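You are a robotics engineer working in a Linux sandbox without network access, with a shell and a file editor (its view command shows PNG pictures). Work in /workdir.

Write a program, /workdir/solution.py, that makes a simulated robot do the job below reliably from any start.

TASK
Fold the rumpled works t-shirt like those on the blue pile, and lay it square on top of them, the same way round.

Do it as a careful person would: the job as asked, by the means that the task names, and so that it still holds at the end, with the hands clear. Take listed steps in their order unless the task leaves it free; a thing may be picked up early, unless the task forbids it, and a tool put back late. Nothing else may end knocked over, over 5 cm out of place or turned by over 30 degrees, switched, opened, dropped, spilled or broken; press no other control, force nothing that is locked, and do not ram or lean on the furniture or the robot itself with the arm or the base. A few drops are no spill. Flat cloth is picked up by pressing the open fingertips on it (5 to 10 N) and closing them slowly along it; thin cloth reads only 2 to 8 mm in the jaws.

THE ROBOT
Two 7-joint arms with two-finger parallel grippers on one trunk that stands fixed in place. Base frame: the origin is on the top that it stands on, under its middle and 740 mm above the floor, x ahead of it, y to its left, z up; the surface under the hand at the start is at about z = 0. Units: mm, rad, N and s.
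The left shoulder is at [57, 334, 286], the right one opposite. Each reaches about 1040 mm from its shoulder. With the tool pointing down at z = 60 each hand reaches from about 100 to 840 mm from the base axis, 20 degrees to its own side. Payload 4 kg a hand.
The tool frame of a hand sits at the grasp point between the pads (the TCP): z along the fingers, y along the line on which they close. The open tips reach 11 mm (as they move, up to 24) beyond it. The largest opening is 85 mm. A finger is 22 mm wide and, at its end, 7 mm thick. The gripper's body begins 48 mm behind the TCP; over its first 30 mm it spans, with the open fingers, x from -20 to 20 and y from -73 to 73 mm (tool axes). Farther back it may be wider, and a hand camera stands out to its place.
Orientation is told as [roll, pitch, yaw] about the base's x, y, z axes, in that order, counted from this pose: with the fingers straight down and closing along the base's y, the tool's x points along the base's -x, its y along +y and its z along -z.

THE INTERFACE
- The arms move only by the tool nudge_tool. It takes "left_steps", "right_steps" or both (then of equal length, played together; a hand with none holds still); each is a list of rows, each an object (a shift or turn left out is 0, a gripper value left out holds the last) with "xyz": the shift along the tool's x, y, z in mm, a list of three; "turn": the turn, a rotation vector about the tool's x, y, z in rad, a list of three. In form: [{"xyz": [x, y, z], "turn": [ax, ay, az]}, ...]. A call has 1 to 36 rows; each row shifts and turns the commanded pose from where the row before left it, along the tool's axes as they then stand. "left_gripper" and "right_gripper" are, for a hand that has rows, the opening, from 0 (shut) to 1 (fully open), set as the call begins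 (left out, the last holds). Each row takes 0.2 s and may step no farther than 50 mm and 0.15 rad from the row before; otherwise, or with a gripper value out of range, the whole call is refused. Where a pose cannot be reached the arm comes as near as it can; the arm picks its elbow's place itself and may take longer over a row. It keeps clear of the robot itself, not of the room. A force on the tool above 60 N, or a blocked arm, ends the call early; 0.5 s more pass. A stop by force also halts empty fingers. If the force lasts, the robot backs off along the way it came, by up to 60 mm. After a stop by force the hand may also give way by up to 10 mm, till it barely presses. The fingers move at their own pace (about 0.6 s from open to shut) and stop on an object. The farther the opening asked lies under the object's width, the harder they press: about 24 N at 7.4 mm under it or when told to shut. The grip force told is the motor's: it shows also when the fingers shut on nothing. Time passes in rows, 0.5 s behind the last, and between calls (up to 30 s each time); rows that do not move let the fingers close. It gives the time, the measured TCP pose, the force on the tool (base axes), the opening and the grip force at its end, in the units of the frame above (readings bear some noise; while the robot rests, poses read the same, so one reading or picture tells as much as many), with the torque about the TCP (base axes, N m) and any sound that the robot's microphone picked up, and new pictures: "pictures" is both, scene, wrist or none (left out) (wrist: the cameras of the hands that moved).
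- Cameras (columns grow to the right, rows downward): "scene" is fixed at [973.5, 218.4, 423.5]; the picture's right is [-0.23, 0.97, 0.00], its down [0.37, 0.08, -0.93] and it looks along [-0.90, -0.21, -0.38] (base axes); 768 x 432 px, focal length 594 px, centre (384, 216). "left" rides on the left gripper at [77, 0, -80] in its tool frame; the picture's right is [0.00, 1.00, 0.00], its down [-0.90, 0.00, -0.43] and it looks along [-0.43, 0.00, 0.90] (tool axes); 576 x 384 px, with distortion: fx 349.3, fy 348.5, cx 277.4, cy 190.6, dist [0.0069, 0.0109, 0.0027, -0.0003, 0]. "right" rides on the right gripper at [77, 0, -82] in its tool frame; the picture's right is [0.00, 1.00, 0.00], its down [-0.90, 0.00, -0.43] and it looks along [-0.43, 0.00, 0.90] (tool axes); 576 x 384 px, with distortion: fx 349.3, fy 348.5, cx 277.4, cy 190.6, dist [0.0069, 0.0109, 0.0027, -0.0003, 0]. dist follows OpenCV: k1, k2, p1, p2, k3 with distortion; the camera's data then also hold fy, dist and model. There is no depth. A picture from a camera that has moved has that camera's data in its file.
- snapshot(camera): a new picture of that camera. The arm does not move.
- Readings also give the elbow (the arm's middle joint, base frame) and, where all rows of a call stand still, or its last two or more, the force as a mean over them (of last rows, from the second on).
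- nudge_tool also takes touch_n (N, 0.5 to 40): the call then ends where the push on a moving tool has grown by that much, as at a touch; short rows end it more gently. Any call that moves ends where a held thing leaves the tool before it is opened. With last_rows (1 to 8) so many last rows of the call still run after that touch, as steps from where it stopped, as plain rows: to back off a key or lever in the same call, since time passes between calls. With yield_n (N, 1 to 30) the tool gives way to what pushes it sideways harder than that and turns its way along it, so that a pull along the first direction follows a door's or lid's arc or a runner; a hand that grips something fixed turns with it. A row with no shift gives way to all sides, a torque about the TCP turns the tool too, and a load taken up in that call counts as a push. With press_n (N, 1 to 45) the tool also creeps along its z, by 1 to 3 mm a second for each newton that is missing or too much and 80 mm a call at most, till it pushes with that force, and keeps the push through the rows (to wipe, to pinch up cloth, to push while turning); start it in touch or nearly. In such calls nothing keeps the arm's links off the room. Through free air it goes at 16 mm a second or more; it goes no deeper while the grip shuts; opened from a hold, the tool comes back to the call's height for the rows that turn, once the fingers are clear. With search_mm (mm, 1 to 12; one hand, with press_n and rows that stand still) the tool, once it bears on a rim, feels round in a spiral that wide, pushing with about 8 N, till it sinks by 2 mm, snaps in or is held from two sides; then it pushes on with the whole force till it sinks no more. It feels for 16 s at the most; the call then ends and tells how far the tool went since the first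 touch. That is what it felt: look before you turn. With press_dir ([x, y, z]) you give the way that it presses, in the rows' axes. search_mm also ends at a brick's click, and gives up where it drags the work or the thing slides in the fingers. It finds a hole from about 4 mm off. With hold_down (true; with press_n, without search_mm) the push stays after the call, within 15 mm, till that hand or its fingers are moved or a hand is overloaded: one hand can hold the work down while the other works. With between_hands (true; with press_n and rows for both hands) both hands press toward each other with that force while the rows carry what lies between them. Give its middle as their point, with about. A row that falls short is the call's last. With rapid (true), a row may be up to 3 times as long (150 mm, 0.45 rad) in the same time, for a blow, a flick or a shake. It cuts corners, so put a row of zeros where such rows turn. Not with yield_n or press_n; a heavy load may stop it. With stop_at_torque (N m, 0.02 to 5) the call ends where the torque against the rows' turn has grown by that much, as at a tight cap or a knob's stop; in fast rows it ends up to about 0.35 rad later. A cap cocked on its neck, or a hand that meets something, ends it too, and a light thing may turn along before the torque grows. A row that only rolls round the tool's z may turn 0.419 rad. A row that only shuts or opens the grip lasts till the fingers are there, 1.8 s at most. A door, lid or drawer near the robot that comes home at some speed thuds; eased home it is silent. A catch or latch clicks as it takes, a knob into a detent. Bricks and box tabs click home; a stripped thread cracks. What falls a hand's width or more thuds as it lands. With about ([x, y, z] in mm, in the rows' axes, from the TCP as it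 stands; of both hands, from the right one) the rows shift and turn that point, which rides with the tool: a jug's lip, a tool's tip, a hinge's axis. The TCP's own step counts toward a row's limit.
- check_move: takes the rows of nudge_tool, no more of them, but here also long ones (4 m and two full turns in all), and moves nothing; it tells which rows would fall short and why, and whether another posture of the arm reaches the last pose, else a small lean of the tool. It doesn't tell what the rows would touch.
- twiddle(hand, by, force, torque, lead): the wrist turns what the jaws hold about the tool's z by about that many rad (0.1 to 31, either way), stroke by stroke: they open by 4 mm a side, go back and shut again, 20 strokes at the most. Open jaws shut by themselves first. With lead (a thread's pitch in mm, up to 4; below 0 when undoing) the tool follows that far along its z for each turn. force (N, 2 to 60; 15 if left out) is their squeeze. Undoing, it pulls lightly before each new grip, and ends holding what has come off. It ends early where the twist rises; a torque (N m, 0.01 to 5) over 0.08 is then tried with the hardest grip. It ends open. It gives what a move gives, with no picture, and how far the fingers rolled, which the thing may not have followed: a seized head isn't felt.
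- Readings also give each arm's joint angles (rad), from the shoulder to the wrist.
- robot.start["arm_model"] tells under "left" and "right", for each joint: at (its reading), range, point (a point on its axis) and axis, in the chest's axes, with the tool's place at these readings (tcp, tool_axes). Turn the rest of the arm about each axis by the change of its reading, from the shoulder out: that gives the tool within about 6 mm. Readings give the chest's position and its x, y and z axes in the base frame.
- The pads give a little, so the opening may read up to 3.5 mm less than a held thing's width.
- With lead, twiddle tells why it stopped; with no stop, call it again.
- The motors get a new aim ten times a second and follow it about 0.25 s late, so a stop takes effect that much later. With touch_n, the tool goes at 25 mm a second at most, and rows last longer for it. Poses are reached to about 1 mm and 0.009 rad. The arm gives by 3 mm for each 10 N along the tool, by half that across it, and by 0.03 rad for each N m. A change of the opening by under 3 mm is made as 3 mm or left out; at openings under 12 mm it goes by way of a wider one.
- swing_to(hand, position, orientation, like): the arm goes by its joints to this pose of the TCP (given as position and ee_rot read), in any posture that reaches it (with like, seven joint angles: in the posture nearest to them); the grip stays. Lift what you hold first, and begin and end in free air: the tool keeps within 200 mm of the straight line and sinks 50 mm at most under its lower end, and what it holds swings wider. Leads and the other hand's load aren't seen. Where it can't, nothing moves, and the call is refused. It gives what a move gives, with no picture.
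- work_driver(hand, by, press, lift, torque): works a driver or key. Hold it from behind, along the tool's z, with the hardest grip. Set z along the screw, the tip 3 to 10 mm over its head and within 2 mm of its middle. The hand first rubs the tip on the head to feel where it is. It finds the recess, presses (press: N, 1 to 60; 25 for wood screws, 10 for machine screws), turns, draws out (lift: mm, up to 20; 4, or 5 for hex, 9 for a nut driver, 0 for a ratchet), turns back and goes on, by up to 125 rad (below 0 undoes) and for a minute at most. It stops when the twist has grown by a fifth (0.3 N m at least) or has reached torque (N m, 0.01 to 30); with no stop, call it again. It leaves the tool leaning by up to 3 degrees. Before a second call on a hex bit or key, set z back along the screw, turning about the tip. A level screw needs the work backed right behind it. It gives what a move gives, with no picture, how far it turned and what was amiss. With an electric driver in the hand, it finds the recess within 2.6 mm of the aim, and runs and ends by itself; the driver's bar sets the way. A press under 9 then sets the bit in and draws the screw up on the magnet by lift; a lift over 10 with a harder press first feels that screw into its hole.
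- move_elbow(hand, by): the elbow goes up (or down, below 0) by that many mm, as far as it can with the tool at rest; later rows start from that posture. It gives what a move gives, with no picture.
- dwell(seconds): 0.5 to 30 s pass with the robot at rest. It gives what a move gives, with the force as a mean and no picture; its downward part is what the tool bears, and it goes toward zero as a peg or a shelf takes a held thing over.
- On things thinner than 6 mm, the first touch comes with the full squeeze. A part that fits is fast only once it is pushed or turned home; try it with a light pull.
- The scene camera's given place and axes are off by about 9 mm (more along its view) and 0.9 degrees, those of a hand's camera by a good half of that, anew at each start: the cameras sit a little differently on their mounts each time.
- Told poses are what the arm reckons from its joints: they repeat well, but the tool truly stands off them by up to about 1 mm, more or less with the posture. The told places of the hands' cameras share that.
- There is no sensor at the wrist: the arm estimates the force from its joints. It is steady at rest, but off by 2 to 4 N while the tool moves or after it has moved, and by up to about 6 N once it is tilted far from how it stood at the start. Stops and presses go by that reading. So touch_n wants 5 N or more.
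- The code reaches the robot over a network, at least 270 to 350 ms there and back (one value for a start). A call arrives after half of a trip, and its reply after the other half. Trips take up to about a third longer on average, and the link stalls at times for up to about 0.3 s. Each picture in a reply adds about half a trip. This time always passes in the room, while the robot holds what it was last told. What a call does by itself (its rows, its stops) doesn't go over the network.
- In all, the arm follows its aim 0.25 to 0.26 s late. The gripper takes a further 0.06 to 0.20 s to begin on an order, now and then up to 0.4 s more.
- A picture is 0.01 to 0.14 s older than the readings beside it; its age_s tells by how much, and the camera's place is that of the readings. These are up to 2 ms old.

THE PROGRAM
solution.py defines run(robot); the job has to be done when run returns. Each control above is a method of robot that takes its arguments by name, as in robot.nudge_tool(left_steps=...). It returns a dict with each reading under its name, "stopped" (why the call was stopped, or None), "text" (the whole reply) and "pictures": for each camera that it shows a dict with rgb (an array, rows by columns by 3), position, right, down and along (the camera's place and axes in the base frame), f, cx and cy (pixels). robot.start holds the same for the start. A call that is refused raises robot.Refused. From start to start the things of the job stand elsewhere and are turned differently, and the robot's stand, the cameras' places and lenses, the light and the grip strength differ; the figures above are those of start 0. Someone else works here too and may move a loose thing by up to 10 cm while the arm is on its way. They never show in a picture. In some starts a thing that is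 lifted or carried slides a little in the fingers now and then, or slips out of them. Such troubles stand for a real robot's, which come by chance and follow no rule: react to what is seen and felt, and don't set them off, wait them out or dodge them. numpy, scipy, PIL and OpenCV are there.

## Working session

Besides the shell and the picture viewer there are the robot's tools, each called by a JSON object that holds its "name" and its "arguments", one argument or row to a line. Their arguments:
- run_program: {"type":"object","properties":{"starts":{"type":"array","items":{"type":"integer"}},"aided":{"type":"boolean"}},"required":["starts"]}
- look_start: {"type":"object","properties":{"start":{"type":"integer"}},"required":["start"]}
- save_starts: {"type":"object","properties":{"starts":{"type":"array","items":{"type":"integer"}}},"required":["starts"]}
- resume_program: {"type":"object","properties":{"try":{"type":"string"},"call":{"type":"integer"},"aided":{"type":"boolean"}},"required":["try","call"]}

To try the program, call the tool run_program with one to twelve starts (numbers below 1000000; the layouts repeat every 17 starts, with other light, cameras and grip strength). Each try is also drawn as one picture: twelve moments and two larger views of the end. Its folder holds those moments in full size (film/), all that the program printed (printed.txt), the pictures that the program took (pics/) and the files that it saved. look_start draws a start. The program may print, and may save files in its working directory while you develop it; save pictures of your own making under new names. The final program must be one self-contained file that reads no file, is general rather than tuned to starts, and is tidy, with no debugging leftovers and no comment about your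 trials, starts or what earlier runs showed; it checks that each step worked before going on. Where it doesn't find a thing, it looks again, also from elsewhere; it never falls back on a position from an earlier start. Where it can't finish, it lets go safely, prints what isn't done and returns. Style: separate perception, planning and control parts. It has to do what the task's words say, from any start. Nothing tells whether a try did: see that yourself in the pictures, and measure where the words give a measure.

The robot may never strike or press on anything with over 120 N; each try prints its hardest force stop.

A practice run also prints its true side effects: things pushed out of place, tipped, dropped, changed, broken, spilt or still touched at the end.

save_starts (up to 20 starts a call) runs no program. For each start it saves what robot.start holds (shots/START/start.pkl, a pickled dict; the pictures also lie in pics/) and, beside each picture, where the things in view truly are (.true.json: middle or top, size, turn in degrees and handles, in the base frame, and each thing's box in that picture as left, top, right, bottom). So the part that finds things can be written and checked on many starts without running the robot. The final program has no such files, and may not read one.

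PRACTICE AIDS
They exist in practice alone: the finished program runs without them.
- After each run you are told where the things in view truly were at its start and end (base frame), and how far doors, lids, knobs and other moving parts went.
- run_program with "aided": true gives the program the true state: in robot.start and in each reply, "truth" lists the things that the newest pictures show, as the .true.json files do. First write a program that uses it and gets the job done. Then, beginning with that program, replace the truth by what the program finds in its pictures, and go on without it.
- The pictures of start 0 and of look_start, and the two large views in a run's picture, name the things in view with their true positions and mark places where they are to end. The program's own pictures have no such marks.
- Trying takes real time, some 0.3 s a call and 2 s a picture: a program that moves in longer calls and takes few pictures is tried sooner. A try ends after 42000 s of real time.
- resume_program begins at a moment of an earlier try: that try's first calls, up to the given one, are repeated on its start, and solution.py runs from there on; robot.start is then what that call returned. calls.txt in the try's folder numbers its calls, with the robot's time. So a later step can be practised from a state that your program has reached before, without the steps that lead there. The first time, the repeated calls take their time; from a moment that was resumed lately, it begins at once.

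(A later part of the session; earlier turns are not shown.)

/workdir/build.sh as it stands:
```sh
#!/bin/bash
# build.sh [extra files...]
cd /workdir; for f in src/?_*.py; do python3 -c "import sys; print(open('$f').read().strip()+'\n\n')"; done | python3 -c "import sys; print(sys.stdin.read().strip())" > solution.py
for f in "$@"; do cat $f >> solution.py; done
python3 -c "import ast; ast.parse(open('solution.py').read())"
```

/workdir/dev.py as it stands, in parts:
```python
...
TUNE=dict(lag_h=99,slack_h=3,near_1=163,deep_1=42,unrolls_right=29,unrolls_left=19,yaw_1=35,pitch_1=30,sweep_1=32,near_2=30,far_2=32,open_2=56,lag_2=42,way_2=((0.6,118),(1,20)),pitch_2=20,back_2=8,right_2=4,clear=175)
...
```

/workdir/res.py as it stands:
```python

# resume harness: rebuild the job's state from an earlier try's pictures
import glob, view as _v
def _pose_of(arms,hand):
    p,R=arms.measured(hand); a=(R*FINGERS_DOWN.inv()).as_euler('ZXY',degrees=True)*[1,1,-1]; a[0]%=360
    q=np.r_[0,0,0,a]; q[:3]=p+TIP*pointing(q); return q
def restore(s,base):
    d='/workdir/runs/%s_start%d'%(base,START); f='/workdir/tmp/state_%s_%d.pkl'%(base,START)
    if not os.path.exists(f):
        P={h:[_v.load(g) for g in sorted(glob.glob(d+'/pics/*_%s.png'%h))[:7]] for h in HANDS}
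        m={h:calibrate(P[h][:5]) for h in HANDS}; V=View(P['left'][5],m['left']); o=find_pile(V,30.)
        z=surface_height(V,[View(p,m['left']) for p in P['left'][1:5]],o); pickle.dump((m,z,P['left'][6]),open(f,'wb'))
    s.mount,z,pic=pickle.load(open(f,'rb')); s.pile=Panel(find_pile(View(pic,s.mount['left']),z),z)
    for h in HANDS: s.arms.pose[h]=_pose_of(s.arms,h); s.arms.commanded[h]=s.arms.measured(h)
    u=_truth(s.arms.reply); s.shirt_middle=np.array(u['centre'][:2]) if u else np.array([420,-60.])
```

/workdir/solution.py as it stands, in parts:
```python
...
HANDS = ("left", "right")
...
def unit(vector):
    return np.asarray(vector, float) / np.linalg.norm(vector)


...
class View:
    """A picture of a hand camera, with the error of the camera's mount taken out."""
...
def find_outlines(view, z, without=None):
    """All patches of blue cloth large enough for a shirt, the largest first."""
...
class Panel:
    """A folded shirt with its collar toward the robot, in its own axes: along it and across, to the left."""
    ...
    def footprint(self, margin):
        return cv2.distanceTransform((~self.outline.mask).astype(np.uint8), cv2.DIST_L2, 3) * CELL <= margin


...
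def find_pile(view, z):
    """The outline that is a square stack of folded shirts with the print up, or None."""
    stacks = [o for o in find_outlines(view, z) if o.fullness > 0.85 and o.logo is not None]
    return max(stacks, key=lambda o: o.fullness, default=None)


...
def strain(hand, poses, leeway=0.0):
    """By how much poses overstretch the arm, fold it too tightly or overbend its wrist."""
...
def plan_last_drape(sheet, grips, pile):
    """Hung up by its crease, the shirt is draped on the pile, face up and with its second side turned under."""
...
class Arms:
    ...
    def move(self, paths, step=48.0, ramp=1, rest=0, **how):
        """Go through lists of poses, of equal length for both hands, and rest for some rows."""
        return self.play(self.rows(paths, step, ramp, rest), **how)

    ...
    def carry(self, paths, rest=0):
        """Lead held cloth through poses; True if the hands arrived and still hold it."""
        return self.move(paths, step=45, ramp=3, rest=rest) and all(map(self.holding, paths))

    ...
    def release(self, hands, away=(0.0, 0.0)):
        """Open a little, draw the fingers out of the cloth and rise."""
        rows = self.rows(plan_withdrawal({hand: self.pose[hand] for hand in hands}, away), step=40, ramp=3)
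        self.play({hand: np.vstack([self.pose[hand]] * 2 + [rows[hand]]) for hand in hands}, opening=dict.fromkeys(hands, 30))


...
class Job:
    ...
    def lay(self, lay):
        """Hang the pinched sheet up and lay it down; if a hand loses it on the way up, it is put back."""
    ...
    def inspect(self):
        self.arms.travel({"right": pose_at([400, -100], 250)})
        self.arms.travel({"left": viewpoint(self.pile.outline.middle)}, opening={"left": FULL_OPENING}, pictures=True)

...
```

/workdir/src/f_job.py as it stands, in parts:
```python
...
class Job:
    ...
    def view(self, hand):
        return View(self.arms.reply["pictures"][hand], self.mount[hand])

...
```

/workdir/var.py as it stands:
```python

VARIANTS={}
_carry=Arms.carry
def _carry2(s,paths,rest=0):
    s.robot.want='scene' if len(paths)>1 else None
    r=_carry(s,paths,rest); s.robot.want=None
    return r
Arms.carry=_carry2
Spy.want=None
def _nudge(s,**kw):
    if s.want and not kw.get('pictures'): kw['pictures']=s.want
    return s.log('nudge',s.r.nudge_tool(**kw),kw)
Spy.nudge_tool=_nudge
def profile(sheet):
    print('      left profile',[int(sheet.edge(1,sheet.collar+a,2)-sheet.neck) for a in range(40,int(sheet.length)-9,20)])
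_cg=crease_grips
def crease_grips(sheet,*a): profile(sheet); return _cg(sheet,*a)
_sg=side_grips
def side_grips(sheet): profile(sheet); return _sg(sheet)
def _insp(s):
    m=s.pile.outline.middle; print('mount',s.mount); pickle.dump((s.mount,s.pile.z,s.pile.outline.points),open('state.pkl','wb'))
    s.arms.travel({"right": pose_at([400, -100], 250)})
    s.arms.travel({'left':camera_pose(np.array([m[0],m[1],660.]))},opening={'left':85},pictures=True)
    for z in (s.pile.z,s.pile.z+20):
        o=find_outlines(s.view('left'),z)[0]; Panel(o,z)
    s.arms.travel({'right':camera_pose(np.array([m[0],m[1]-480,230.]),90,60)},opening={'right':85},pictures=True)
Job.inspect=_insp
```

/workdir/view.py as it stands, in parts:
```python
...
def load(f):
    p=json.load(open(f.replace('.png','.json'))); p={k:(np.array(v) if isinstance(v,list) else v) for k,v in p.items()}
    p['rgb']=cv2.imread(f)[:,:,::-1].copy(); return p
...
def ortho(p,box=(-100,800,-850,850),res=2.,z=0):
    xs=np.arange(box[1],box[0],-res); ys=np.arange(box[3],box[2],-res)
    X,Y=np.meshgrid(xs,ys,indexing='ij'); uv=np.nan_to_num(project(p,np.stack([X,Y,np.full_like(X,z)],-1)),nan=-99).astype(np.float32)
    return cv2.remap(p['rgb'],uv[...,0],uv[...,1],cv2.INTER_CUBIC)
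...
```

{"name": "resume_program", "arguments": {
  "try": "030_start35",
  "call": 54,
  "aided": true
}}

```text
start 35: the program ran to its end; ended at 203 s after 9 calls; force stops 0; side effects: none; picture: runs/031_start35/film.png
truly, at the start (base frame, mm): works t-shirt middle [313.0, 13.0, 12.0], its own corners (two of the hem, then the upper outer ends) [[217.0, 211.0, 2.0], [298.0, -279.0, 2.0], [364.0, 7.0, 34.0], [459.0, 39.0, 28.0]], the middle of its top edge [109.0, 68.0, 2.0], 37% lying open; folded works t-shirt middle [377.0, 474.0, 29.0], turned 91.0 degrees; folded works t-shirt middle [359.0, 469.0, 9.0], turned 89.0 degrees
truly, at the end (base frame, mm): works t-shirt middle [391.0, 469.0, 52.0], its own corners (two of the hem, then the upper outer ends) [[252.0, 442.0, 42.0], [236.0, 551.0, 41.0], [343.0, 453.0, 40.0], [387.0, 457.0, 44.0]], the middle of its top edge [208.0, 471.0, 41.0], 30% lying open; folded works t-shirt middle [377.0, 474.0, 29.0], turned 91.0 degrees; folded works t-shirt middle [359.0, 469.0, 9.0], turned 89.0 degrees
      cloth [[252, 442, 42], [236, 551, 41], [343, 453, 40], [387, 457, 44]] neck [208.0, 471.0, 41.0] top 89.0 c [391.0, 469.0, 52.0] size None
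```

{"name": "resume_program", "arguments": {
  "try": "030_start35",
  "call": 54,
  "aided": true
}}

```text
start 35: the program ran to its end; ended at 200 s after 9 calls; force stops 0; side effects: none; picture: runs/032_start35/film.png
truly, at the start (base frame, mm): works t-shirt middle [313.0, 13.0, 12.0], its own corners (two of the hem, then the upper outer ends) [[217.0, 211.0, 2.0], [298.0, -279.0, 2.0], [364.0, 7.0, 34.0], [459.0, 39.0, 28.0]], the middle of its top edge [109.0, 68.0, 2.0], 37% lying open; folded works t-shirt middle [377.0, 474.0, 29.0], turned 91.0 degrees; folded works t-shirt middle [359.0, 469.0, 9.0], turned 89.0 degrees
truly, at the end (base frame, mm): works t-shirt middle [392.0, 467.0, 52.0], its own corners (two of the hem, then the upper outer ends) [[255.0, 442.0, 41.0], [234.0, 559.0, 41.0], [343.0, 453.0, 40.0], [388.0, 454.0, 44.0]], the middle of its top edge [207.0, 467.0, 41.0], 31% lying open; folded works t-shirt middle [377.0, 474.0, 29.0], turned 91.0 degrees; folded works t-shirt middle [359.0, 469.0, 9.0], turned 89.0 degrees
      cloth [[255, 442, 41], [234, 559, 41], [343, 453, 40], [388, 454, 44]] neck [207.0, 467.0, 41.0] top 87.0 c [392.0, 467.0, 52.0] size None
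```

{"name": "resume_program", "arguments": {
  "try": "030_start35",
  "call": 54,
  "aided": true
}}

```text
start 35: the program ran to its end; ended at 202 s after 9 calls; force stops 0; side effects: none; picture: runs/033_start35/film.png
truly, at the start (base frame, mm): works t-shirt middle [313.0, 13.0, 12.0], its own corners (two of the hem, then the upper outer ends) [[217.0, 211.0, 2.0], [298.0, -279.0, 2.0], [364.0, 7.0, 34.0], [459.0, 39.0, 28.0]], the middle of its top edge [109.0, 68.0, 2.0], 37% lying open; folded works t-shirt middle [377.0, 474.0, 29.0], turned 91.0 degrees; folded works t-shirt middle [359.0, 469.0, 9.0], turned 89.0 degrees
truly, at the end (base frame, mm): works t-shirt middle [392.0, 467.0, 52.0], its own corners (two of the hem, then the upper outer ends) [[256.0, 420.0, 48.0], [232.0, 559.0, 41.0], [341.0, 457.0, 40.0], [386.0, 446.0, 40.0]], the middle of its top edge [207.0, 469.0, 41.0], 31% lying open; folded works t-shirt middle [377.0, 474.0, 29.0], turned 91.0 degrees; folded works t-shirt middle [359.0, 469.0, 9.0], turned 89.0 degrees
      cloth [[256, 420, 48], [232, 559, 41], [341, 457, 40], [386, 446, 40]] neck [207.0, 469.0, 41.0] top 86.0 c [392.0, 467.0, 52.0] size None
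```

```bash
cd /workdir && cat show.py view.py mont.py lib.py && for r in 030_start35 031_start35 032_start35 033_start35; do ls runs/$r/pics | grep png | tr '\n' ' '; echo; done; cat runs/031_start35/log.txt
```

```text
import sys,glob,re,cv2,numpy as np,view,lib,pickle,os
from scipy.spatial.transform import Rotation
def fix(p,m):
    told=np.array([p['right'],p['down'],p['along']]).T; A=told@Rotation.from_rotvec(m[:3]).as_matrix()
    return dict(p,right=A[:,0],down=A[:,1],along=A[:,2],position=p['position']+told@m[3:])
r=sys.argv[1]; cols=[]
ds=[f'runs/{r}_start{k}' for k in sys.argv[2:]] or sorted(glob.glob(f'runs/{r}_start*'))
for d in ds:
    k=int(d.split('start')[1]); lay=k%17
    M=pickle.load(open(d+'/state.pkl','rb'))[0] if os.path.exists(d+'/state.pkl') else dict(left=np.zeros(6),right=np.zeros(6))
    Ra=sorted(glob.glob(d+'/pics/*_right.png')); R=[f for f in Ra if view.load(f)['position'][2]>600]
    Lf=[f for f in sorted(glob.glob(d+'/pics/*_left.png')) if view.load(f)['position'][2]>600]
    E,PY=lib.EDGE[lay],lib.PILEY[lay]; ims=[]
    for f,h,box,z,res in ((R[-2],'right',(200,630,-370,250),8,2.2),(R[-1],'right',(200,630,-200,170),20,1.31),(Lf[-1],'left',(E-430,E+20,PY-185,PY+185),52,1.31)):
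        im=view.ortho(fix(view.load(f),M[h]),box,res,z)
        if z==52:
            c=np.array([[E-208.5+a*179,PY+b*138] for a,b in ((1,1),(1,-1),(-1,-1),(-1,1))]); cv2.polylines(im,[np.c_[(box[3]-c[:,1])/res,(box[1]-c[:,0])/res].round().astype(np.int32)],True,(255,0,0),1)
        cv2.putText(im,'%d (%d)'%(k,lay),(3,im.shape[0]-6),0,0.5,(255,0,0),1); ims.append(im[:,:281])
    p=view.load(Ra[-1])
    if p['position'][2]<300: ims.append(cv2.resize(p['rgb'][::-1,::-1][90:270,110:470],(281,140),interpolation=cv2.INTER_AREA))
    else: ims.append(np.zeros((140,281,3),np.uint8))
    cols.append(np.vstack(ims))
cv2.imwrite('tmp/m.png',np.hstack(cols)[:,:,::-1])
import numpy as np, cv2, json, sys, glob, os
def load(f):
    p=json.load(open(f.replace('.png','.json'))); p={k:(np.array(v) if isinstance(v,list) else v) for k,v in p.items()}
    p['rgb']=cv2.imread(f)[:,:,::-1].copy(); return p
def project(p,X):
    d=np.asarray(X,float)-p['position']; z=d@p['along']; z=np.where(z>1,z,np.nan); x=d@p['right']/z; y=d@p['down']/z
    if 'dist' in p:
        k1,k2,p1,p2,k3=p['dist']; r=x*x+y*y; g=1+r*(k1+r*(k2+r*k3))
        x,y=x*g+2*p1*x*y+p2*(r+2*x*x), y*g+p1*(r+2*y*y)+2*p2*x*y
    return np.stack([p['cx']+p['f']*x,p['cy']+p.get('fy',p['f'])*y],-1)
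def ortho(p,box=(-100,800,-850,850),res=2.,z=0):
    xs=np.arange(box[1],box[0],-res); ys=np.arange(box[3],box[2],-res)
    X,Y=np.meshgrid(xs,ys,indexing='ij'); uv=np.nan_to_num(project(p,np.stack([X,Y,np.full_like(X,z)],-1)),nan=-99).astype(np.float32)
    return cv2.remap(p['rgb'],uv[...,0],uv[...,1],cv2.INTER_CUBIC)
def grid(im,box,res,st=100):
    im=im.copy(); o=im.copy()
    for x in range(int(np.ceil(box[0]/st))*st,int(box[1]),st):
        r=int(round((box[1]-x)/res)); cv2.line(o,(0,r),(im.shape[1],r),(255,255,0),1); cv2.putText(im,str(x),(2,r-2),0,0.4,(255,0,0),1)
    for y in range(int(np.ceil(box[2]/st))*st,int(box[3]),st):
        c=int(round((box[3]-y)/res)); cv2.line(o,(c,0),(c,im.shape[0]),(255,255,0),1); cv2.putText(im,str(y),(c+2,12),0,0.4,(255,0,0),1)
    return cv2.addWeighted(im,0.75,o,0.25,0)
if __name__=='__main__':
    # view.py x0,x1,y0,y1 res z cols files
    box=[float(v) for v in sys.argv[1].split(',')]; res=float(sys.argv[2]); z=float(sys.argv[3]); cols=int(sys.argv[4])
    ims=[]
    for f in sys.argv[5:]:
        im=grid(ortho(load(f),box,res,z),box,res); cv2.putText(im,'/'.join(f.split('/')[-3::2]),(40,im.shape[0]-6),0,0.45,(255,0,0),1); ims.append(im)
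    while len(ims)%cols: ims.append(ims[0]*0)
    cv2.imwrite('/workdir/tmp/m.png',np.vstack([np.hstack(ims[i:i+cols]) for i in range(0,len(ims),cols)])[:,:,::-1])
import sys,glob,os
from PIL import Image, ImageDraw
def mont(files,out,cols=3,w=576):
    ims=[Image.open(f).convert('RGB') for f in files]
    ims=[i.resize((w,int(i.height*w/i.width))) for i in ims]
    h=max(i.height for i in ims); rows=(len(ims)+cols-1)//cols
    W=Image.new('RGB',(w*cols,h*rows))
    for k,(i,f) in enumerate(zip(ims,files)):
        ImageDraw.Draw(i).text((3,3),os.path.basename(f),fill=(255,255,0))
        W.paste(i,(k%cols*w,k//cols*h))
    W.save(out)
if __name__=='__main__':
    mont(sys.argv[3:],'/workdir/tmp/m.png',int(sys.argv[1]),int(sys.argv[2]))
import numpy as np, cv2, pickle, time
from scipy.spatial.transform import Rotation as Rot, Slerp
np.set_printoptions(suppress=True,linewidth=200)
AIR=0
R0=np.diag([-1.,1,-1])
HANDS=('left','right')
Z=np.array([0,0,1.]); X=np.array([1.,0,0]); Y=np.array([0,1.,0])
def ori(roll=0,pitch=0,yaw=0):
    return Rot.from_euler('xyz',[roll,pitch,yaw]).as_matrix()@R0
def O(roll=0,pitch=0,yaw=0): return ori(*np.radians([roll,pitch,yaw]))
def L(lean,yaw,heading=0):
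    ax=np.array([np.sin(np.radians(heading)),-np.cos(np.radians(heading)),0])
    return Rot.from_rotvec(ax*np.radians(lean)).as_matrix()@O(0,0,yaw)
def truth(b):
    t=b.last.get('truth')
    if isinstance(t,dict): t=t.get('things',t)
    return t
def tshirt(b):
    for u in truth(b) or []:
        if u['name']=='works t-shirt': return u
CENTRES={0:(460,43),1:(313,13),2:(434,-26),3:(476,-84),4:(325,-102),5:(457,116),6:(427,-88),7:(316,-66),8:(492,-51),9:(366,43),10:(426,56),11:(353,-70),12:(347,38),13:(370,29),14:(399,-7),15:(359,-67),16:(415,-66)}
EDGE={k:685 for k in (0,2,3,5,6,8,10)}; EDGE.update({k:585 for k in (1,4,7,9,11,15)}); EDGE.update({k:635 for k in (12,13,14,16)})
PILEY={0:524,1:474,2:424,3:374,4:374,5:524,6:374,7:374,8:424,9:524,10:524,11:374,12:474,13:474,14:474,15:374,16:424}
def which(b):
    c=tshirt(b)['centre']
    return min(CENTRES,key=lambda k:np.hypot(CENTRES[k][0]-c[0],CENTRES[k][1]-c[1]))
def brief(b,tag=''):
    l=b.last
    print('%d %s t=%.1f %s'%(b.n,tag,l['t'],time.strftime('%H:%M:%S')),l['stopped'] or '',*['| %s %s F%d w%.1f g%.0f'%(h[0],np.round(l[h+'_position']).astype(int).tolist(),l[h+'_wrist_force'][2],l[h+'_grip_width'],l[h+'_finger_force']) for h in HANDS])
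    print('      q',*[np.round(l[h+'_joint angles'],2).tolist() for h in HANDS])
    for k in l:
        if not (k.startswith('left_') or k.startswith('right_') or 'joints allow' in k or k in ('t','text','stopped','truth','pictures','chest position','chest axes','arm_model')): print('    !!',k,l[k])
def cloth(b):
    s=tshirt(b)
    if s: print('      cloth',np.array(s['own_corners']).astype(int).tolist(),'neck',s['neck'],'open',s['lies_open'],'top',s['top_z'])
    return s
def timed(cur,ways,step=45,turn=0.14,acc=15):
    """ways: hand -> list of (p,R). Returns hand -> rows of poses, easing in and out"""
    hands=list(ways); K=len(ways[hands[0]]); nodes={h:[cur[h]] for h in hands}; T=[0]
    for i in range(K):
        d=1e-6
        for h in hands:
            p,R=nodes[h][-1]; q,Q=ways[h][i]
            q=p if q is None else np.array(q,float); Q=R if Q is None else Q
            nodes[h].append((q,Q))
            d=max(d,np.linalg.norm(q-p)/step,Rot.from_matrix(R.T@Q).magnitude()/turn)
        T.append(T[-1]+d)
    a=acc/step; n=1
    while True:
        k=np.arange(1,n+1); v=np.minimum(1,np.minimum(k*a,(n+1-k)*a))
        if v.sum()>=T[-1]-1e-9: break
        n+=1
    s=np.minimum(np.cumsum(v)/v.sum()*T[-1],T[-1]); out={}
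    for h in hands:
        P=np.array([p for p,R in nodes[h]]); Rs=Slerp(T,Rot.from_matrix([R for p,R in nodes[h]]))(s).as_matrix()
        out[h]=[(np.array([np.interp(t,T,P[:,j]) for j in range(3)]),R) for t,R in zip(s,Rs)]
    return out
class Bot:
    def __init__(s,robot):
        s.r=robot; s.last=robot.start; s.n=0; s.cmd={h:s.pose(h) for h in HANDS}
    def pose(s,h):
        return np.array(s.last[h+'_position'],float), ori(*s.last[h+'_ee_rot'])
    def rows(s,h,poses):
        p,R=s.cmd[h]; out=[]
        for q,Q in poses:
            out.append({'xyz':[float(v) for v in R.T@(q-p)],'turn':[float(v) for v in Rot.from_matrix(R.T@Q).as_rotvec()]})
            p,R=q,Q
        return out
    def play(s,paths,tag='',**kw):
        n=len(next(iter(paths.values())))
        if AIR: paths={h:[(np.r_[p[:2],max(p[2],AIR)],R) for p,R in paths[h]] for h in paths}; kw.pop('pictures',None) if tag!='survey' and tag!='look' else 0
        pics=kw.pop('pictures',None)
        for a in range(0,n,36):
            args={h+'_steps':s.rows(h,paths[h][a:a+36]) for h in paths}
            if pics and a+36>=n: args['pictures']=pics
            s.last=s.r.nudge_tool(**args,**kw); s.n+=1
            bad=s.last['stopped'] or any('out of reach' in k for k in s.last)
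            for h in paths:
                s.cmd[h]=s.pose(h) if bad or 'press_n' in kw else paths[h][a:a+36][-1]
            if bad: break
        brief(s,tag)
        return s.last
    def go(s,left=None,right=None,step=45,turn=0.14,acc=15,tag='',hold=0,**kw):
        ways={h:(w if isinstance(w,list) else [w]) for h,w in (('left',left),('right',right)) if w is not None}
        paths=timed(s.cmd,ways,step,turn,acc)
        for h in paths: paths[h]+=[paths[h][-1]]*hold
        return s.play(paths,tag=tag,**kw)
    def still(s,hands,n=2,tag='',**kw):
        return s.play({h:[s.cmd[h]]*n for h in hands},tag=tag,**kw)
    def snap(s,cam):
        r=s.r.snapshot(camera=cam); s.n+=1
        return r['pictures'][cam]
SH={'left':np.array([60,330,286.]),'right':np.array([60,-330,286.])}
def wrist_ok(h,p,zt,far=712,near=285,j6=1.88):
    w=p-309*zt-SH[h]; d=np.linalg.norm(w)
    if not near<=d<=far: return False
    r=p[:2]-SH[h][:2]; e=np.r_[r/np.linalg.norm(r),0]
    a=np.arctan2(w[2],w@e); fore=a-np.arccos(np.clip((d*d+314.4**2-420.8**2)/(2*d*314.4),-1,1))
    f=e*np.cos(fore)+Z*np.sin(fore)
    return np.arccos(np.clip(f@zt,-1,1))<=j6
def free(h,p,yaw,pref=0):
    p=np.array(p,float); r=p-SH[h]; hd=np.degrees(np.arctan2(r[1],r[0]))
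    for lean in sorted(range(-40,91,1),key=lambda v:abs(v-pref)):
        R=L(lean,yaw,hd)
        if wrist_ok(h,p,R[:,2]): return p,R
    print('no lean for',h,p); return p,L(80,yaw,hd)
def ext(w): return float(np.interp(w,[0,16,30,43,50,60,70,85],[24,23.8,23,21.5,20.3,18.3,15.8,11]))
def table_pose(h,g,yaw,zc,pref=0):
    """tool over g closing along heading yaw+90, tilted about the closing line only if it must"""
    for lean in sorted(range(-40,41,2),key=lambda v:abs(v-pref)):
        R=L(lean,yaw,yaw); th=np.radians(lean); d=np.array([np.cos(np.radians(yaw)),np.sin(np.radians(yaw)),0])
        p=np.r_[g[:2],0]-d*(24*np.sin(th)-6*np.sign(th))+Z*(zc-24*(1-np.cos(th))+11*abs(np.sin(th)))
        if wrist_ok(h,p,R[:,2],near=268): return p,R
    print('no table pose',h,g); return np.r_[g[:2],zc],O(0,0,yaw)
def project(p,Xs):
    d=np.asarray(Xs,float)-p['position']; z=d@p['along']; z=np.where(z>1,z,np.nan); x=d@p['right']/z; y=d@p['down']/z
    if 'dist' in p:
        k1,k2,p1,p2,k3=p['dist']; r=x*x+y*y; g=1+r*(k1+r*(k2+r*k3))
        x,y=x*g+2*p1*x*y+p2*(r+2*x*x), y*g+p1*(r+2*y*y)+2*p2*x*y
    return np.stack([p['cx']+p['f']*x,p['cy']+p.get('fy',p['f'])*y],-1)
GX=np.arange(50,800,2.); GY=np.arange(-650,750,2.)
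def bluemask(p,z,off=(0,0)):
    A,B=np.meshgrid(GX+off[0],GY+off[1],indexing='ij'); uv=np.nan_to_num(project(p,np.stack([A,B,np.full_like(A,z)],-1)),nan=-99).astype(np.float32)
    im=cv2.remap(p['rgb'],uv[...,0],uv[...,1],cv2.INTER_LINEAR).astype(np.float32)
    m=((im[...,2]-im[...,0])/(im[...,2]+im[...,0]+20)>0.12).astype(np.uint8)
    return cv2.morphologyEx(m,cv2.MORPH_OPEN,np.ones((3,3),np.uint8))
def blob(m,seed):
    n,lab,st,ce=cv2.connectedComponentsWithStats(m)
    best=min((i for i in range(1,n) if st[i,4]>5000),key=lambda i:np.hypot(GX[0]+2*ce[i,1]-seed[0],GY[0]+2*ce[i,0]-seed[1]))
    cs,_=cv2.findContours((lab==best).astype(np.uint8),cv2.RETR_EXTERNAL,cv2.CHAIN_APPROX_NONE)
    c=max(cs,key=len)[:,0]; return np.c_[GX[c[:,1]],GY[c[:,0]]]
def edge(c,axis,at,sign,w=10):
    s=c[np.abs(c[:,1-axis]-at)<=w]
    return sign*np.max(sign*s[:,axis])
000_left.png 000_right.png 000_scene.png 005_left.png 005_right.png 006_left.png 006_right.png 008_left.png 008_right.png 009_left.png 009_right.png 012_left.png 016_left.png 016_right.png 019_right.png 029_left.png 029_right.png 035_left.png 035_right.png 040_scene.png 041_scene.png 042_scene.png 043_scene.png 049_left.png 049_right.png 053_left.png 053_right.png 058_scene.png 063_left.png 063_right.png 067_left.png 067_right.png 072_scene.png 073_scene.png 074_scene.png 075_scene.png 081_left.png 083_right.png 
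076_scene.png 077_scene.png 078_scene.png 084_left.png 086_right.png 
077_scene.png 078_scene.png 079_scene.png 085_left.png 087_right.png 
077_scene.png 078_scene.png 079_scene.png 085_left.png 087_right.png 
layout 1 None /workdir/runs/031_start35
{'way_2': ((0.5, 88), (0.75, 45), (1, 22))}
      panel z30 deg 0.9 collar 206 fold 562 len 356 left 606 right 328 w 278 neck 467 logo [444.2 468.1] full 0.95 True
      panel z12 deg 0.1 collar 228 fold 594 len 366 left 79 right -275 w 354 neck -44 logo None full 0.85 True
      left profile [116, 124, 124, 122, 120, 122, 122, 124, 124, 128, 128, 128, 136, 132, 124, 120]
1 carry.move.play[9] t=181.1 17:12:12  | l [515, 594, 331] F0 w5.1 | r [282, 563, 315] F1 w7.0
      cloth [[246, 575, 207], [235, 558, 41], [342, 454, 41], [386, 551, 163]] neck [201.0, 606.0, 195.0] top 326.0 c [389.0, 589.0, 175.0] size None
2 carry.move.play[10] t=184.3 17:14:16  | l [522, 354, 94] F0 w5.1 | r [285, 346, 94] F0 w7.0
      cloth [[253, 442, 42], [236, 551, 41], [343, 453, 40], [387, 456, 44]] neck [207.0, 469.0, 41.0] top 104.0 c [391.0, 469.0, 54.0] size None
3 release.play[7] t=187.4 17:15:50  | l [523, 349, 185] F0 w30.4 | r [284, 337, 182] F0 w30.0
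mount {'left': array([ 0. , -0. ,  0. , -4.1,  1.7,  0.3]), 'right': array([-0. , -0. , -0. , -0.7, -2.1, -2.9])}
4 [0] t=189.9 17:15:56  | l [523, 349, 185] F2 w30.4 | r [400, -101, 288] F0 w30.0
5 move.play[2] t=191.2 17:15:58  | l [523, 349, 185] F1 w30.4 | r [400, -100, 288] F0 w30.0
6 [0] t=194.3 17:16:03  | l [348, 474, 554] F0 w30.4 | r [400, -100, 288] F0 w30.0
7 move.play[2] t=196.2 17:16:07  | l [348, 474, 554] F1 w85.0 | r [400, -100, 288] F0 w30.0
      cloth [[252, 442, 42], [236, 551, 41], [343, 453, 40], [387, 457, 44]] neck [208.0, 471.0, 41.0] top 89.0 c [391.0, 469.0, 52.0] size None
      panel z30 deg 1.9 collar 202 fold 570 len 369 left 613 right 312 w 301 neck 469 logo [448.3 462.4] full 0.90 False
      panel z50 deg 1.8 collar 207 fold 564 len 357 left 610 right 317 w 293 neck 468 logo [445.8 463.1] full 0.90 False
8 [0] t=201.2 17:16:15  | l [348, 474, 554] F1 w85.0 | r [383, 103, 207] F0 w30.0
9 move.play[2] t=202.8 17:16:19  | l [348, 474, 554] F1 w85.0 | r [383, 104, 207] F0 w85.0
      cloth [[252, 442, 42], [236, 551, 41], [343, 453, 40], [387, 457, 44]] neck [208.0, 471.0, 41.0] top 89.0 c [391.0, 469.0, 52.0] size None
```

```bash
cd /workdir && cat > fin.py <<'EOF'
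# fin.py DIR...  : final overhead + side views
import sys,glob,cv2,numpy as np,view,lib,pickle,os
from scipy.spatial.transform import Rotation
def fix(p,m):
    told=np.array([p['right'],p['down'],p['along']]).T; A=told@Rotation.from_rotvec(m[:3]).as_matrix()
    return dict(p,right=A[:,0],down=A[:,1],along=A[:,2],position=p['position']+told@m[3:])
cols=[]
ds=sum([sorted(glob.glob('runs/%s*'%a)) for a in sys.argv[1:]],[])
for d in ds:
    k=int(d.split('start')[1]); lay=k%17
    M=pickle.load(open(d+'/state.pkl','rb'))[0] if os.path.exists(d+'/state.pkl') else dict(left=np.zeros(6),right=np.zeros(6))
    Ra=sorted(glob.glob(d+'/pics/*_right.png'))
    Lf=[f for f in sorted(glob.glob(d+'/pics/*_left.png')) if view.load(f)['position'][2]>600]
    E,PY=lib.EDGE[lay],lib.PILEY[lay]; box=(E-430,E+20,PY-185,PY+185); res=1.0
    im=view.ortho(fix(view.load(Lf[-1]),M['left']),box,res,52)
    im=np.clip(im.astype(float)*1.25,0,255).astype(np.uint8)
    c=np.array([[E-208.5+a*179,PY+b*138] for a,b in ((1,1),(1,-1),(-1,-1),(-1,1))]); cv2.polylines(im,[np.c_[(box[3]-c[:,1])/res,(box[1]-c[:,0])/res].round().astype(np.int32)],True,(255,0,0),1)
    cv2.putText(im,d[5:],(3,im.shape[0]-6),0,0.5,(255,0,0),1)
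    p=view.load(Ra[-1]); s=cv2.resize(p['rgb'][::-1,::-1][90:270,110:470],(370,185),interpolation=cv2.INTER_AREA)
    cols.append(np.vstack([im,np.clip(s*1.25,0,255).astype(np.uint8)]))
cv2.imwrite('tmp/m.png',np.hstack(cols)[:,:,::-1])
EOF
python3 fin.py 030_start35 031 032 033
```

```text
(no output)
```

View /workdir/tmp/m.png

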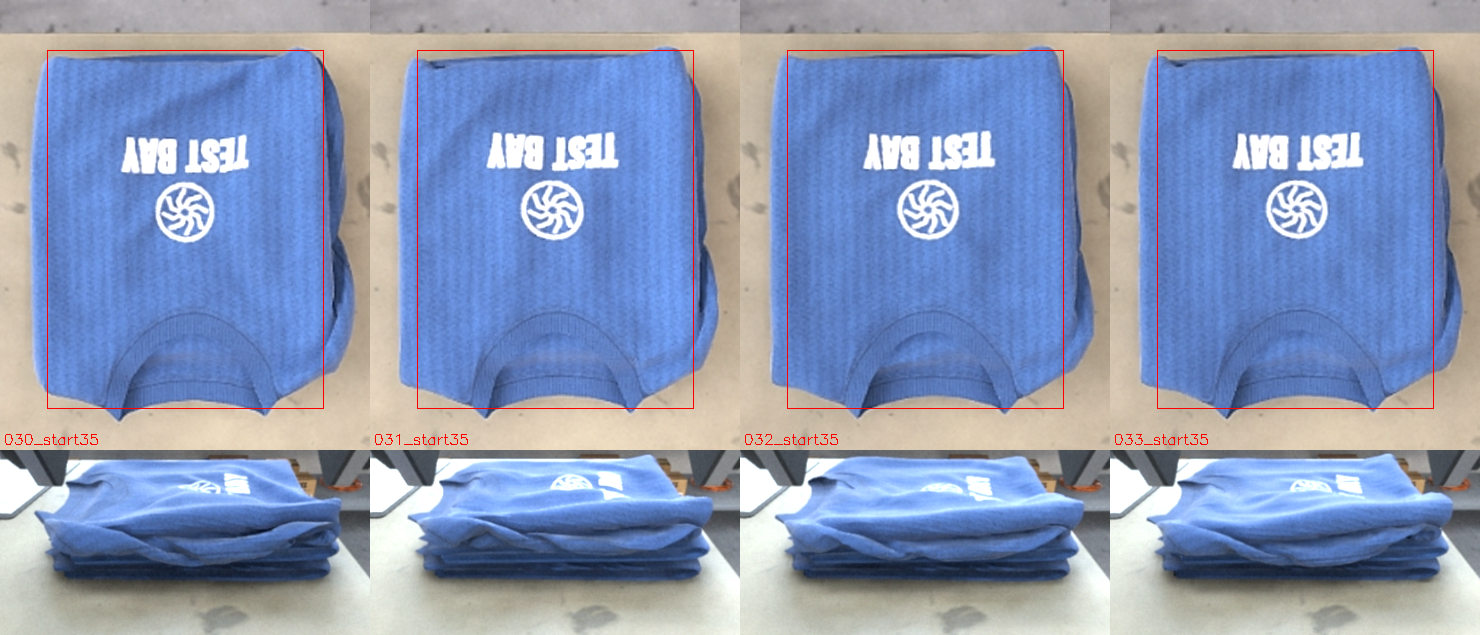

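```bash
cd /workdir && python3 - <<'EOF'
import cv2,numpy as np,view
fs=['runs/030_start35/pics/072_scene.png','runs/030_start35/pics/073_scene.png','runs/031_start35/pics/077_scene.png','runs/031_start35/pics/078_scene.png']
ims=[cv2.resize(cv2.imread(f)[0:432,330:768],None,fx=1.0,fy=1.0) for f in fs]
p=view.load('runs/030_start35/pics/063_right.png')
im=view.ortho(p,(180,630,-320,130),1.04,12)[:432,:438,::-1]
cv2.imwrite('tmp/m.png',np.clip(np.hstack([im]+ims[:3])*1.2,0,255).astype(np.uint8))
EOF
ls runs/031_start35 runs/031_start35/film; sed -n 1,200p runs/030_start35/log.txt | tail -42 | cut -c1-220
```

```text
runs/031_start35:
calls.txt
film
film.png
log.txt
pics
printed.txt
solution.py
state.pkl

runs/031_start35/film:
00_0s.png
01_16s.png
02_39s.png
03_53s.png
04_66s.png
05_84s.png
06_100s.png
07_125s.png
08_142s.png
09_162s.png
10_184s.png
11_203s.png
38 fold_first_side.take.travel.move.play[2] t=126.2 15:59:59  | l [564, 160, 122] F0 w85.0 | r [385, 164, 120] F0 w85.0
      cloth [[290, 188, 11], [284, -282, 2], [437, -303, 1], [430, 147, 1]] neck [233.0, -52.0, 2.0] top 37.0 c [432.0, -55.0, 9.0] size None
39 fold_first_side.take.pinch.press[5] t=128.4 16:00:16  | l [564, 160, 23] F5 w56.6 | r [385, 165, 22] F3 w61.2
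40 fold_first_side.take.pinch.press[1] t=129.9 16:01:05  | l [566, 157, 28] F11 w18.3 | r [386, 166, 26] F8 w18.3
41 fold_first_side.take.pinch.press[1] t=131.5 16:02:18  | l [566, 159, 29] F8 w4.7 | r [386, 165, 27] F4 w3.9
42 fold_first_side.lay.carry.move.play[9] t=134.3 16:03:56  | l [568, 11, 53] F0 w4.3 | r [388, -13, 51] F0 w3.9
      cloth [[289, -45, 28], [291, -269, 2], [437, -302, 1], [377, 52, 36]] neck [237.0, -39.0, 2.0] top 64.0 c [435.0, -70.0, 14.0] size None
43 fold_first_side.lay.release.play[7] t=137.2 16:05:02  | l [567, -22, 144] F0 w30.4 | r [386, -48, 143] F0 w30.0
44 lay_on_pile.look.travel[0] t=142.2 16:05:08  | l [279, 474, 567] F0 w30.4 | r [387, -48, 143] F0 w30.0
45 lay_on_pile.look.travel[0] t=147.1 16:05:15  | l [278, 475, 566] F1 w30.4 | r [282, -64, 565] F0 w30.0
46 lay_on_pile.look.travel.move.play[2] t=148.7 16:05:18  | l [278, 475, 566] F1 w85.0 | r [282, -64, 565] F0 w85.0
      cloth [[294, -50, 28], [291, -269, 2], [437, -302, 1], [374, 50, 37]] neck [237.0, -39.0, 2.0] top 53.0 c [435.0, -70.0, 12.0] size None
      panel z30 deg 1.0 collar 207 fold 563 len 356 left 605 right 327 w 278 neck 466 logo [445.2 466.9] full 0.95 True
      panel z12 deg 0.1 collar 228 fold 594 len 366 left 79 right -275 w 354 neck -44 logo None full 0.85 True
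      left profile [116, 124, 124, 122, 120, 122, 122, 124, 124, 128, 128, 128, 136, 132, 124, 120]
47 lay_on_pile.take.travel[0] t=153.8 16:05:26  | l [278, 475, 566] F1 w85.0 | r [323, 64, 125] F0 w85.0
48 lay_on_pile.take.travel[0] t=158.4 16:05:33  | l [561, 64, 125] F1 w85.0 | r [323, 64, 125] F0 w85.0
49 lay_on_pile.take.travel.move.play[2] t=159.7 16:05:36  | l [562, 64, 126] F1 w85.0 | r [323, 64, 125] F0 w85.0
      cloth [[294, -50, 28], [291, -269, 2], [437, -302, 1], [374, 50, 37]] neck [237.0, -39.0, 2.0] top 53.0 c [435.0, -70.0, 12.0] size None
50 lay_on_pile.take.pinch.press[5] t=161.9 16:06:09  | l [563, 63, 29] F7 w56.9 | r [323, 65, 28] F6 w56.6
51 lay_on_pile.take.pinch.press[1] t=163.3 16:07:59  | l [564, 60, 34] F12 w19.1 | r [324, 65, 31] F12 w19.1
52 lay_on_pile.take.pinch.press[1] t=164.9 16:10:02  | l [563, 61, 35] F10 w8.2 | r [324, 65, 33] F8 w8.6
53 lay_on_pile.lay.carry.move.play[11] t=168.0 16:13:30  | l [560, 70, 397] F0 w7.4 | r [323, 54, 397] F-1 w7.4
      cloth [[293, 33, 275], [278, 51, 35], [377, -38, 1], [428, 4, 250]] neck [261.0, 98.0, 261.0] top 407.0 c [434.0, 57.0, 228.0] size None
54 lay_on_pile.lay.carry.move.play[16] t=172.2 16:17:26  | l [508, 441, 549] F0 w7.0 | r [285, 405, 537] F0 w7.0
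      cloth [[254, 407, 424], [235, 408, 189], [337, 413, 65], [391, 391, 384]] neck [215.0, 453.0, 417.0] top 548.0 c [392.0, 429.0, 375.0] size None
55 lay_on_pile.lay.carry.move.play[9] t=175.8 16:21:15  | l [514, 593, 331] F0 w7.0 | r [282, 561, 314] F0 w7.0
      cloth [[250, 572, 202], [232, 557, 41], [338, 450, 48], [389, 556, 163]] neck [209.0, 623.0, 202.0] top 329.0 c [389.0, 588.0, 176.0] size None
56 lay_on_pile.lay.carry.move.play[10] t=179.0 16:24:32  | l [522, 353, 92] F1 w7.0 | r [285, 345, 90] F0 w6.6
      cloth [[253, 434, 41], [231, 554, 41], [339, 449, 40], [389, 435, 40]] neck [203.0, 466.0, 41.0] top 99.0 c [390.0, 465.0, 54.0] size None
57 lay_on_pile.lay.release.play[7] t=182.6 16:27:48  | l [521, 348, 184] F1 w30.4 | r [285, 335, 181] F-1 w30.0
mount {'left': array([ 0. , -0. ,  0. , -4.1,  1.7,  0.3]), 'right': array([-0. , -0. , -0. , -0.7, -2.1, -2.9])}
58 travel[0] t=185.1 16:27:53  | l [521, 348, 184] F1 w30.4 | r [400, -101, 289] F0 w30.0
59 travel.move.play[2] t=186.3 16:27:56  | l [521, 348, 184] F1 w30.4 | r [400, -100, 288] F0 w30.0
60 travel[0] t=189.5 16:28:03  | l [348, 474, 554] F0 w30.4 | r [400, -100, 288] F0 w30.0
61 travel.move.play[2] t=191.3 16:28:08  | l [349, 474, 554] F0 w85.0 | r [400, -100, 288] F0 w30.0
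      cloth [[253, 435, 41], [231, 554, 41], [339, 449, 40], [389, 435, 40]] neck [202.0, 467.0, 41.0] top 89.0 c [390.0, 464.0, 52.0] size None
      panel z30 deg 1.3 collar 193 fold 566 len 373 left 614 right 307 w 307 neck 467 logo [441.  464.4] full 0.91 False
      panel z50 deg 1.5 collar 200 fold 562 len 361 left 609 right 310 w 298 neck 467 logo [440.8 463.2] full 0.91 False
62 travel[0] t=196.3 16:28:19  | l [348, 474, 554] F0 w85.0 | r [383, 103, 207] F1 w30.0
63 travel.move.play[2] t=198.2 16:28:24  | l [348, 474, 554] F0 w85.0 | r [383, 103, 207] F2 w85.0
      cloth [[253, 435, 41], [231, 554, 41], [339, 449, 40], [389, 435, 40]] neck [202.0, 467.0, 41.0] top 89.0 c [390.0, 464.0, 52.0] size None
```

View /workdir/tmp/m.png

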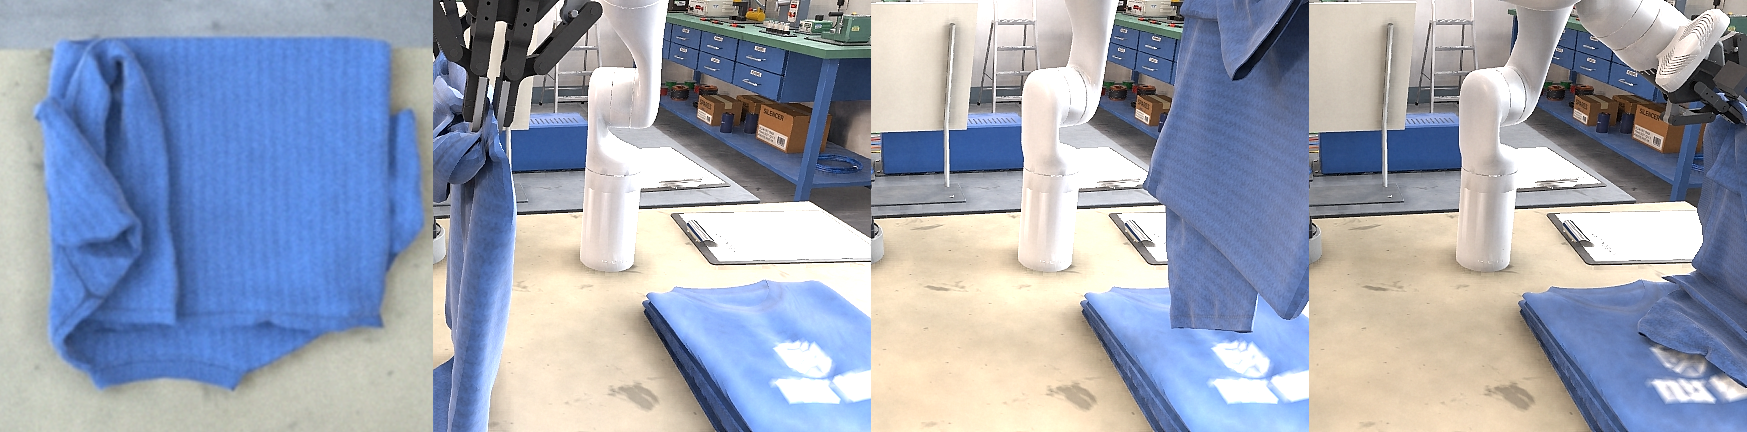

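```bash
cd /workdir && python3 fin.py 030_start23 030_start24 030_start39 030_start46 030_start48 && grep -h -A1 "panel z12" runs/030_*/log.txt | cut -c1-170
```

```text
      panel z12 deg 1.7 collar 252 fold 603 len 351 left 43 right -299 w 342 neck -67 logo None full 0.85 True
      left profile [112, 113, 113, 112, 113, 113, 112, 112, 113, 118, 120, 127, 127, 110, 107, 101]
--
      panel z12 deg -0.3 collar 234 fold 594 len 360 left 73 right -283 w 356 neck -49 logo None full 0.83 True
      left profile [114, 114, 114, 114, 116, 116, 118, 118, 118, 121, 121, 123, 127, 123, 121, 119]
--
      panel z12 deg 0.1 collar 228 fold 594 len 366 left 79 right -275 w 354 neck -44 logo None full 0.85 True
      left profile [116, 124, 124, 122, 120, 122, 122, 124, 124, 128, 128, 128, 136, 132, 124, 120]
--
      panel z12 deg -0.5 collar 237 fold 603 len 367 left 101 right -257 w 358 neck -21 logo None full 0.86 True
      left profile [117, 125, 125, 123, 119, 120, 122, 122, 122, 122, 124, 125, 125, 123, 121, 119]
--
      panel z12 deg 0.0 collar 242 fold 606 len 364 left 80 right -271 w 351 neck -41 logo None full 0.83 True
      left profile [114, 120, 122, 124, 122, 122, 124, 124, 128, 130, 128, 128, 132, 134, 122, 120]
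--
      panel z12 deg 0.7 collar 254 fold 610 len 356 left 76 right -273 w 349 neck -39 logo None full 0.85 True
      left profile [121, 121, 119, 118, 120, 122, 124, 123, 123, 123, 121, 120, 118, 116, 114, 111]
```

View /workdir/tmp/m.png

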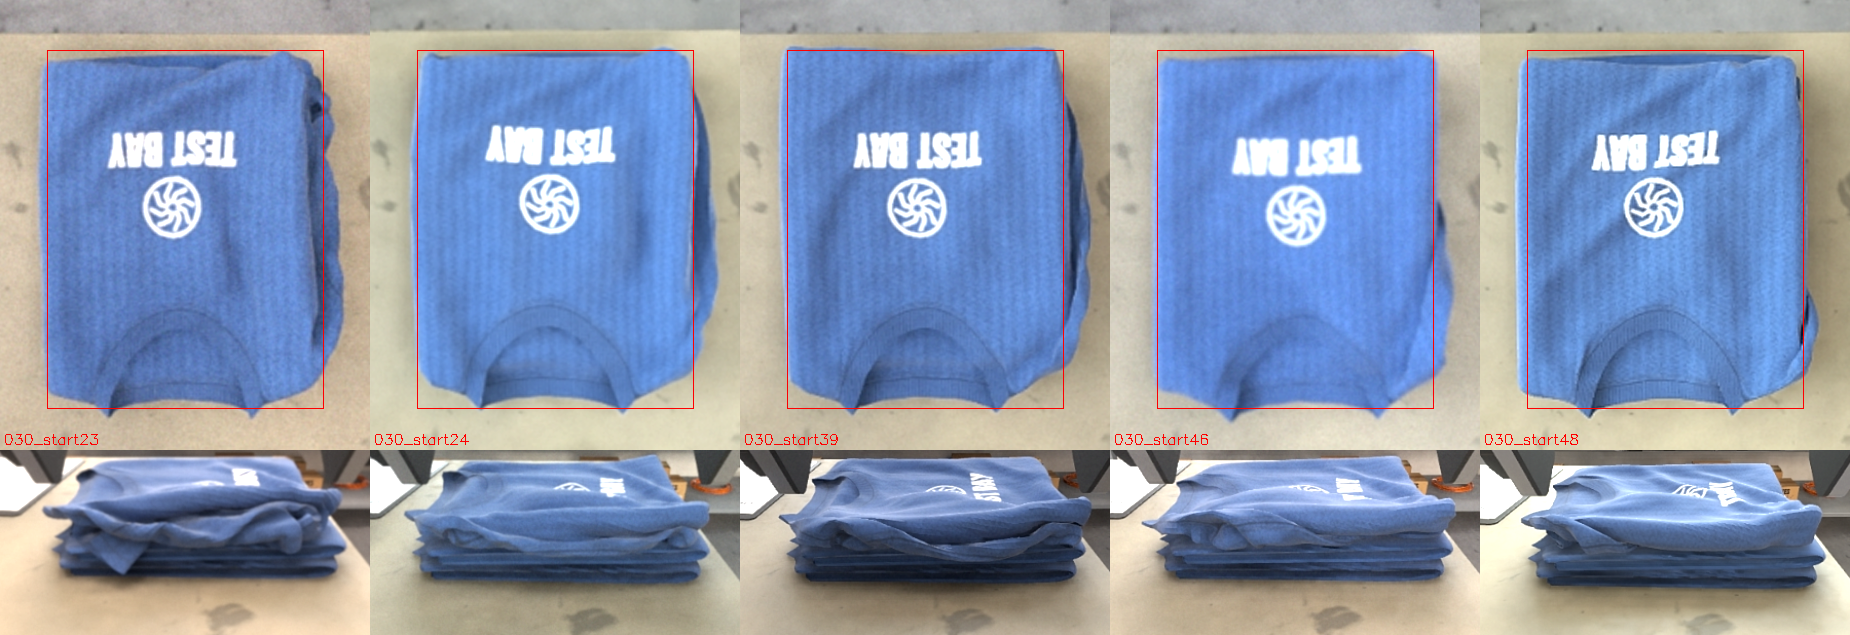

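```bash
cd /workdir && cat > x4.py <<'EOF'

BASE,FIRST='030',34
VS=[dict(way_2=((0.42,70),(0.62,36),(0.85,16),(1,6)),pitch_2=60,sweep_2=25),
    dict(way_2=((0.42,70),(0.62,36),(0.85,16),(1,6)),pitch_2=35,sweep_2=25),
    dict(way_2=((0.55,100),(0.8,40),(1,6)),pitch_2=60,sweep_2=25),
    ]
def _do(s):
    v=VS[(RUN-FIRST)%len(VS)]; TUNE.update(v); print(v)
    restore(s,BASE); A=s.arms
    f=[g for g in sorted(glob.glob('/workdir/runs/%s_start%d/pics/*_right.png'%(BASE,START))) if _v.load(g)['position'][2]>600][-1]
    sheet=Panel(find_outlines(View(_v.load(f),s.mount['right']),12.,without=s.pile.footprint(12))[0],12.)
    grips=crease_grips(sheet); lay=plan_last_drape(sheet,grips,s.pile)
    print({h:lay.down[-1][h][-1] for h in HANDS})
    A.carry(lay.down[0]); A.move(lay.down[1],step=45,ramp=3,pictures=True)
    A.release(HANDS,v['sweep_2']*unit(lay.away)); s.inspect()
Job.do=_do
EOF
./build.sh dev.py var.py res.py x4.py && python3 - <<'EOF'
import os,sys,glob,pickle,numpy as np
sys.path.insert(0,'/workdir')
import solution as S, view as _v
m,z,pic=pickle.load(open('tmp/state_030_35.pkl','rb'))
pile=S.Panel(S.find_pile(S.View(pic,m['left']),z),z)
sheet=S.Panel(S.find_outlines(S.View(_v.load('runs/030_start35/pics/063_right.png'),m['right']),12.,without=pile.footprint(12))[0],12.)
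for v in S.VS:
    S.TUNE.update(v); lay=S.plan_last_drape(sheet,S.crease_grips(sheet),pile)
    for h in S.HANDS: print(h,lay.down[0][h][0],lay.down[0][h][-1],lay.down[1][h][-1], S.strain(h,np.vstack([st[h] for st in lay.down])).max())
EOF
```

```text
      panel z30 deg 0.9 collar 206 fold 562 len 356 left 606 right 328 w 278 neck 467 logo [444.2 468.1] full 0.95 True
      panel z12 deg 0.1 collar 228 fold 594 len 366 left 79 right -275 w 354 neck -44 logo None full 0.85 True
      left profile [116, 124, 124, 122, 120, 122, 122, 124, 124, 128, 128, 128, 136, 132, 124, 120]
left [520.  473.5 478.6 180.9  -1.8 -15.7] [518.2 596.9 293.1 180.9 -17.5  -5.1] [521.6 364.9  42.  180.9 -55.2  -0.2] 0.0
right [281.1 469.9 479.2 180.9 -53.9   6. ] [279.3 593.4 293.7 180.9 -59.3   2.8] [282.8 360.7  42.  180.9 -57.7   0.1] 0.22932204818516766
      left profile [116, 124, 124, 122, 120, 122, 122, 124, 124, 128, 128, 128, 136, 132, 124, 120]
left [520.  473.5 478.6 180.9  -0.3 -16.3] [518.2 596.9 293.1 180.9  -9.9  -5.8] [521.6 364.9  42.  180.9 -32.1  -0.3] 0.0
right [281.1 469.9 479.2 180.9 -53.4   5.5] [279.3 593.4 293.7 180.9 -57.8   3.4] [282.8 360.7  42.  180.9 -35.2   0.4] 0.277794251382943
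      left profile [116, 124, 124, 122, 120, 122, 122, 124, 124, 128, 128, 128, 136, 132, 124, 120]
left [520.  473.5 478.6 180.9  -1.9 -15.6] [518.2 596.9 293.1 180.9 -20.   -5.1] [521.6 364.9  42.  180.9 -55.4  -0.3] 0.0
right [281.1 469.9 479.2 180.9 -53.7   6. ] [279.3 593.4 293.7 180.9 -59.5   2.6] [282.8 360.7  42.  180.9 -57.9   0.1] 0.21737602844700632
```

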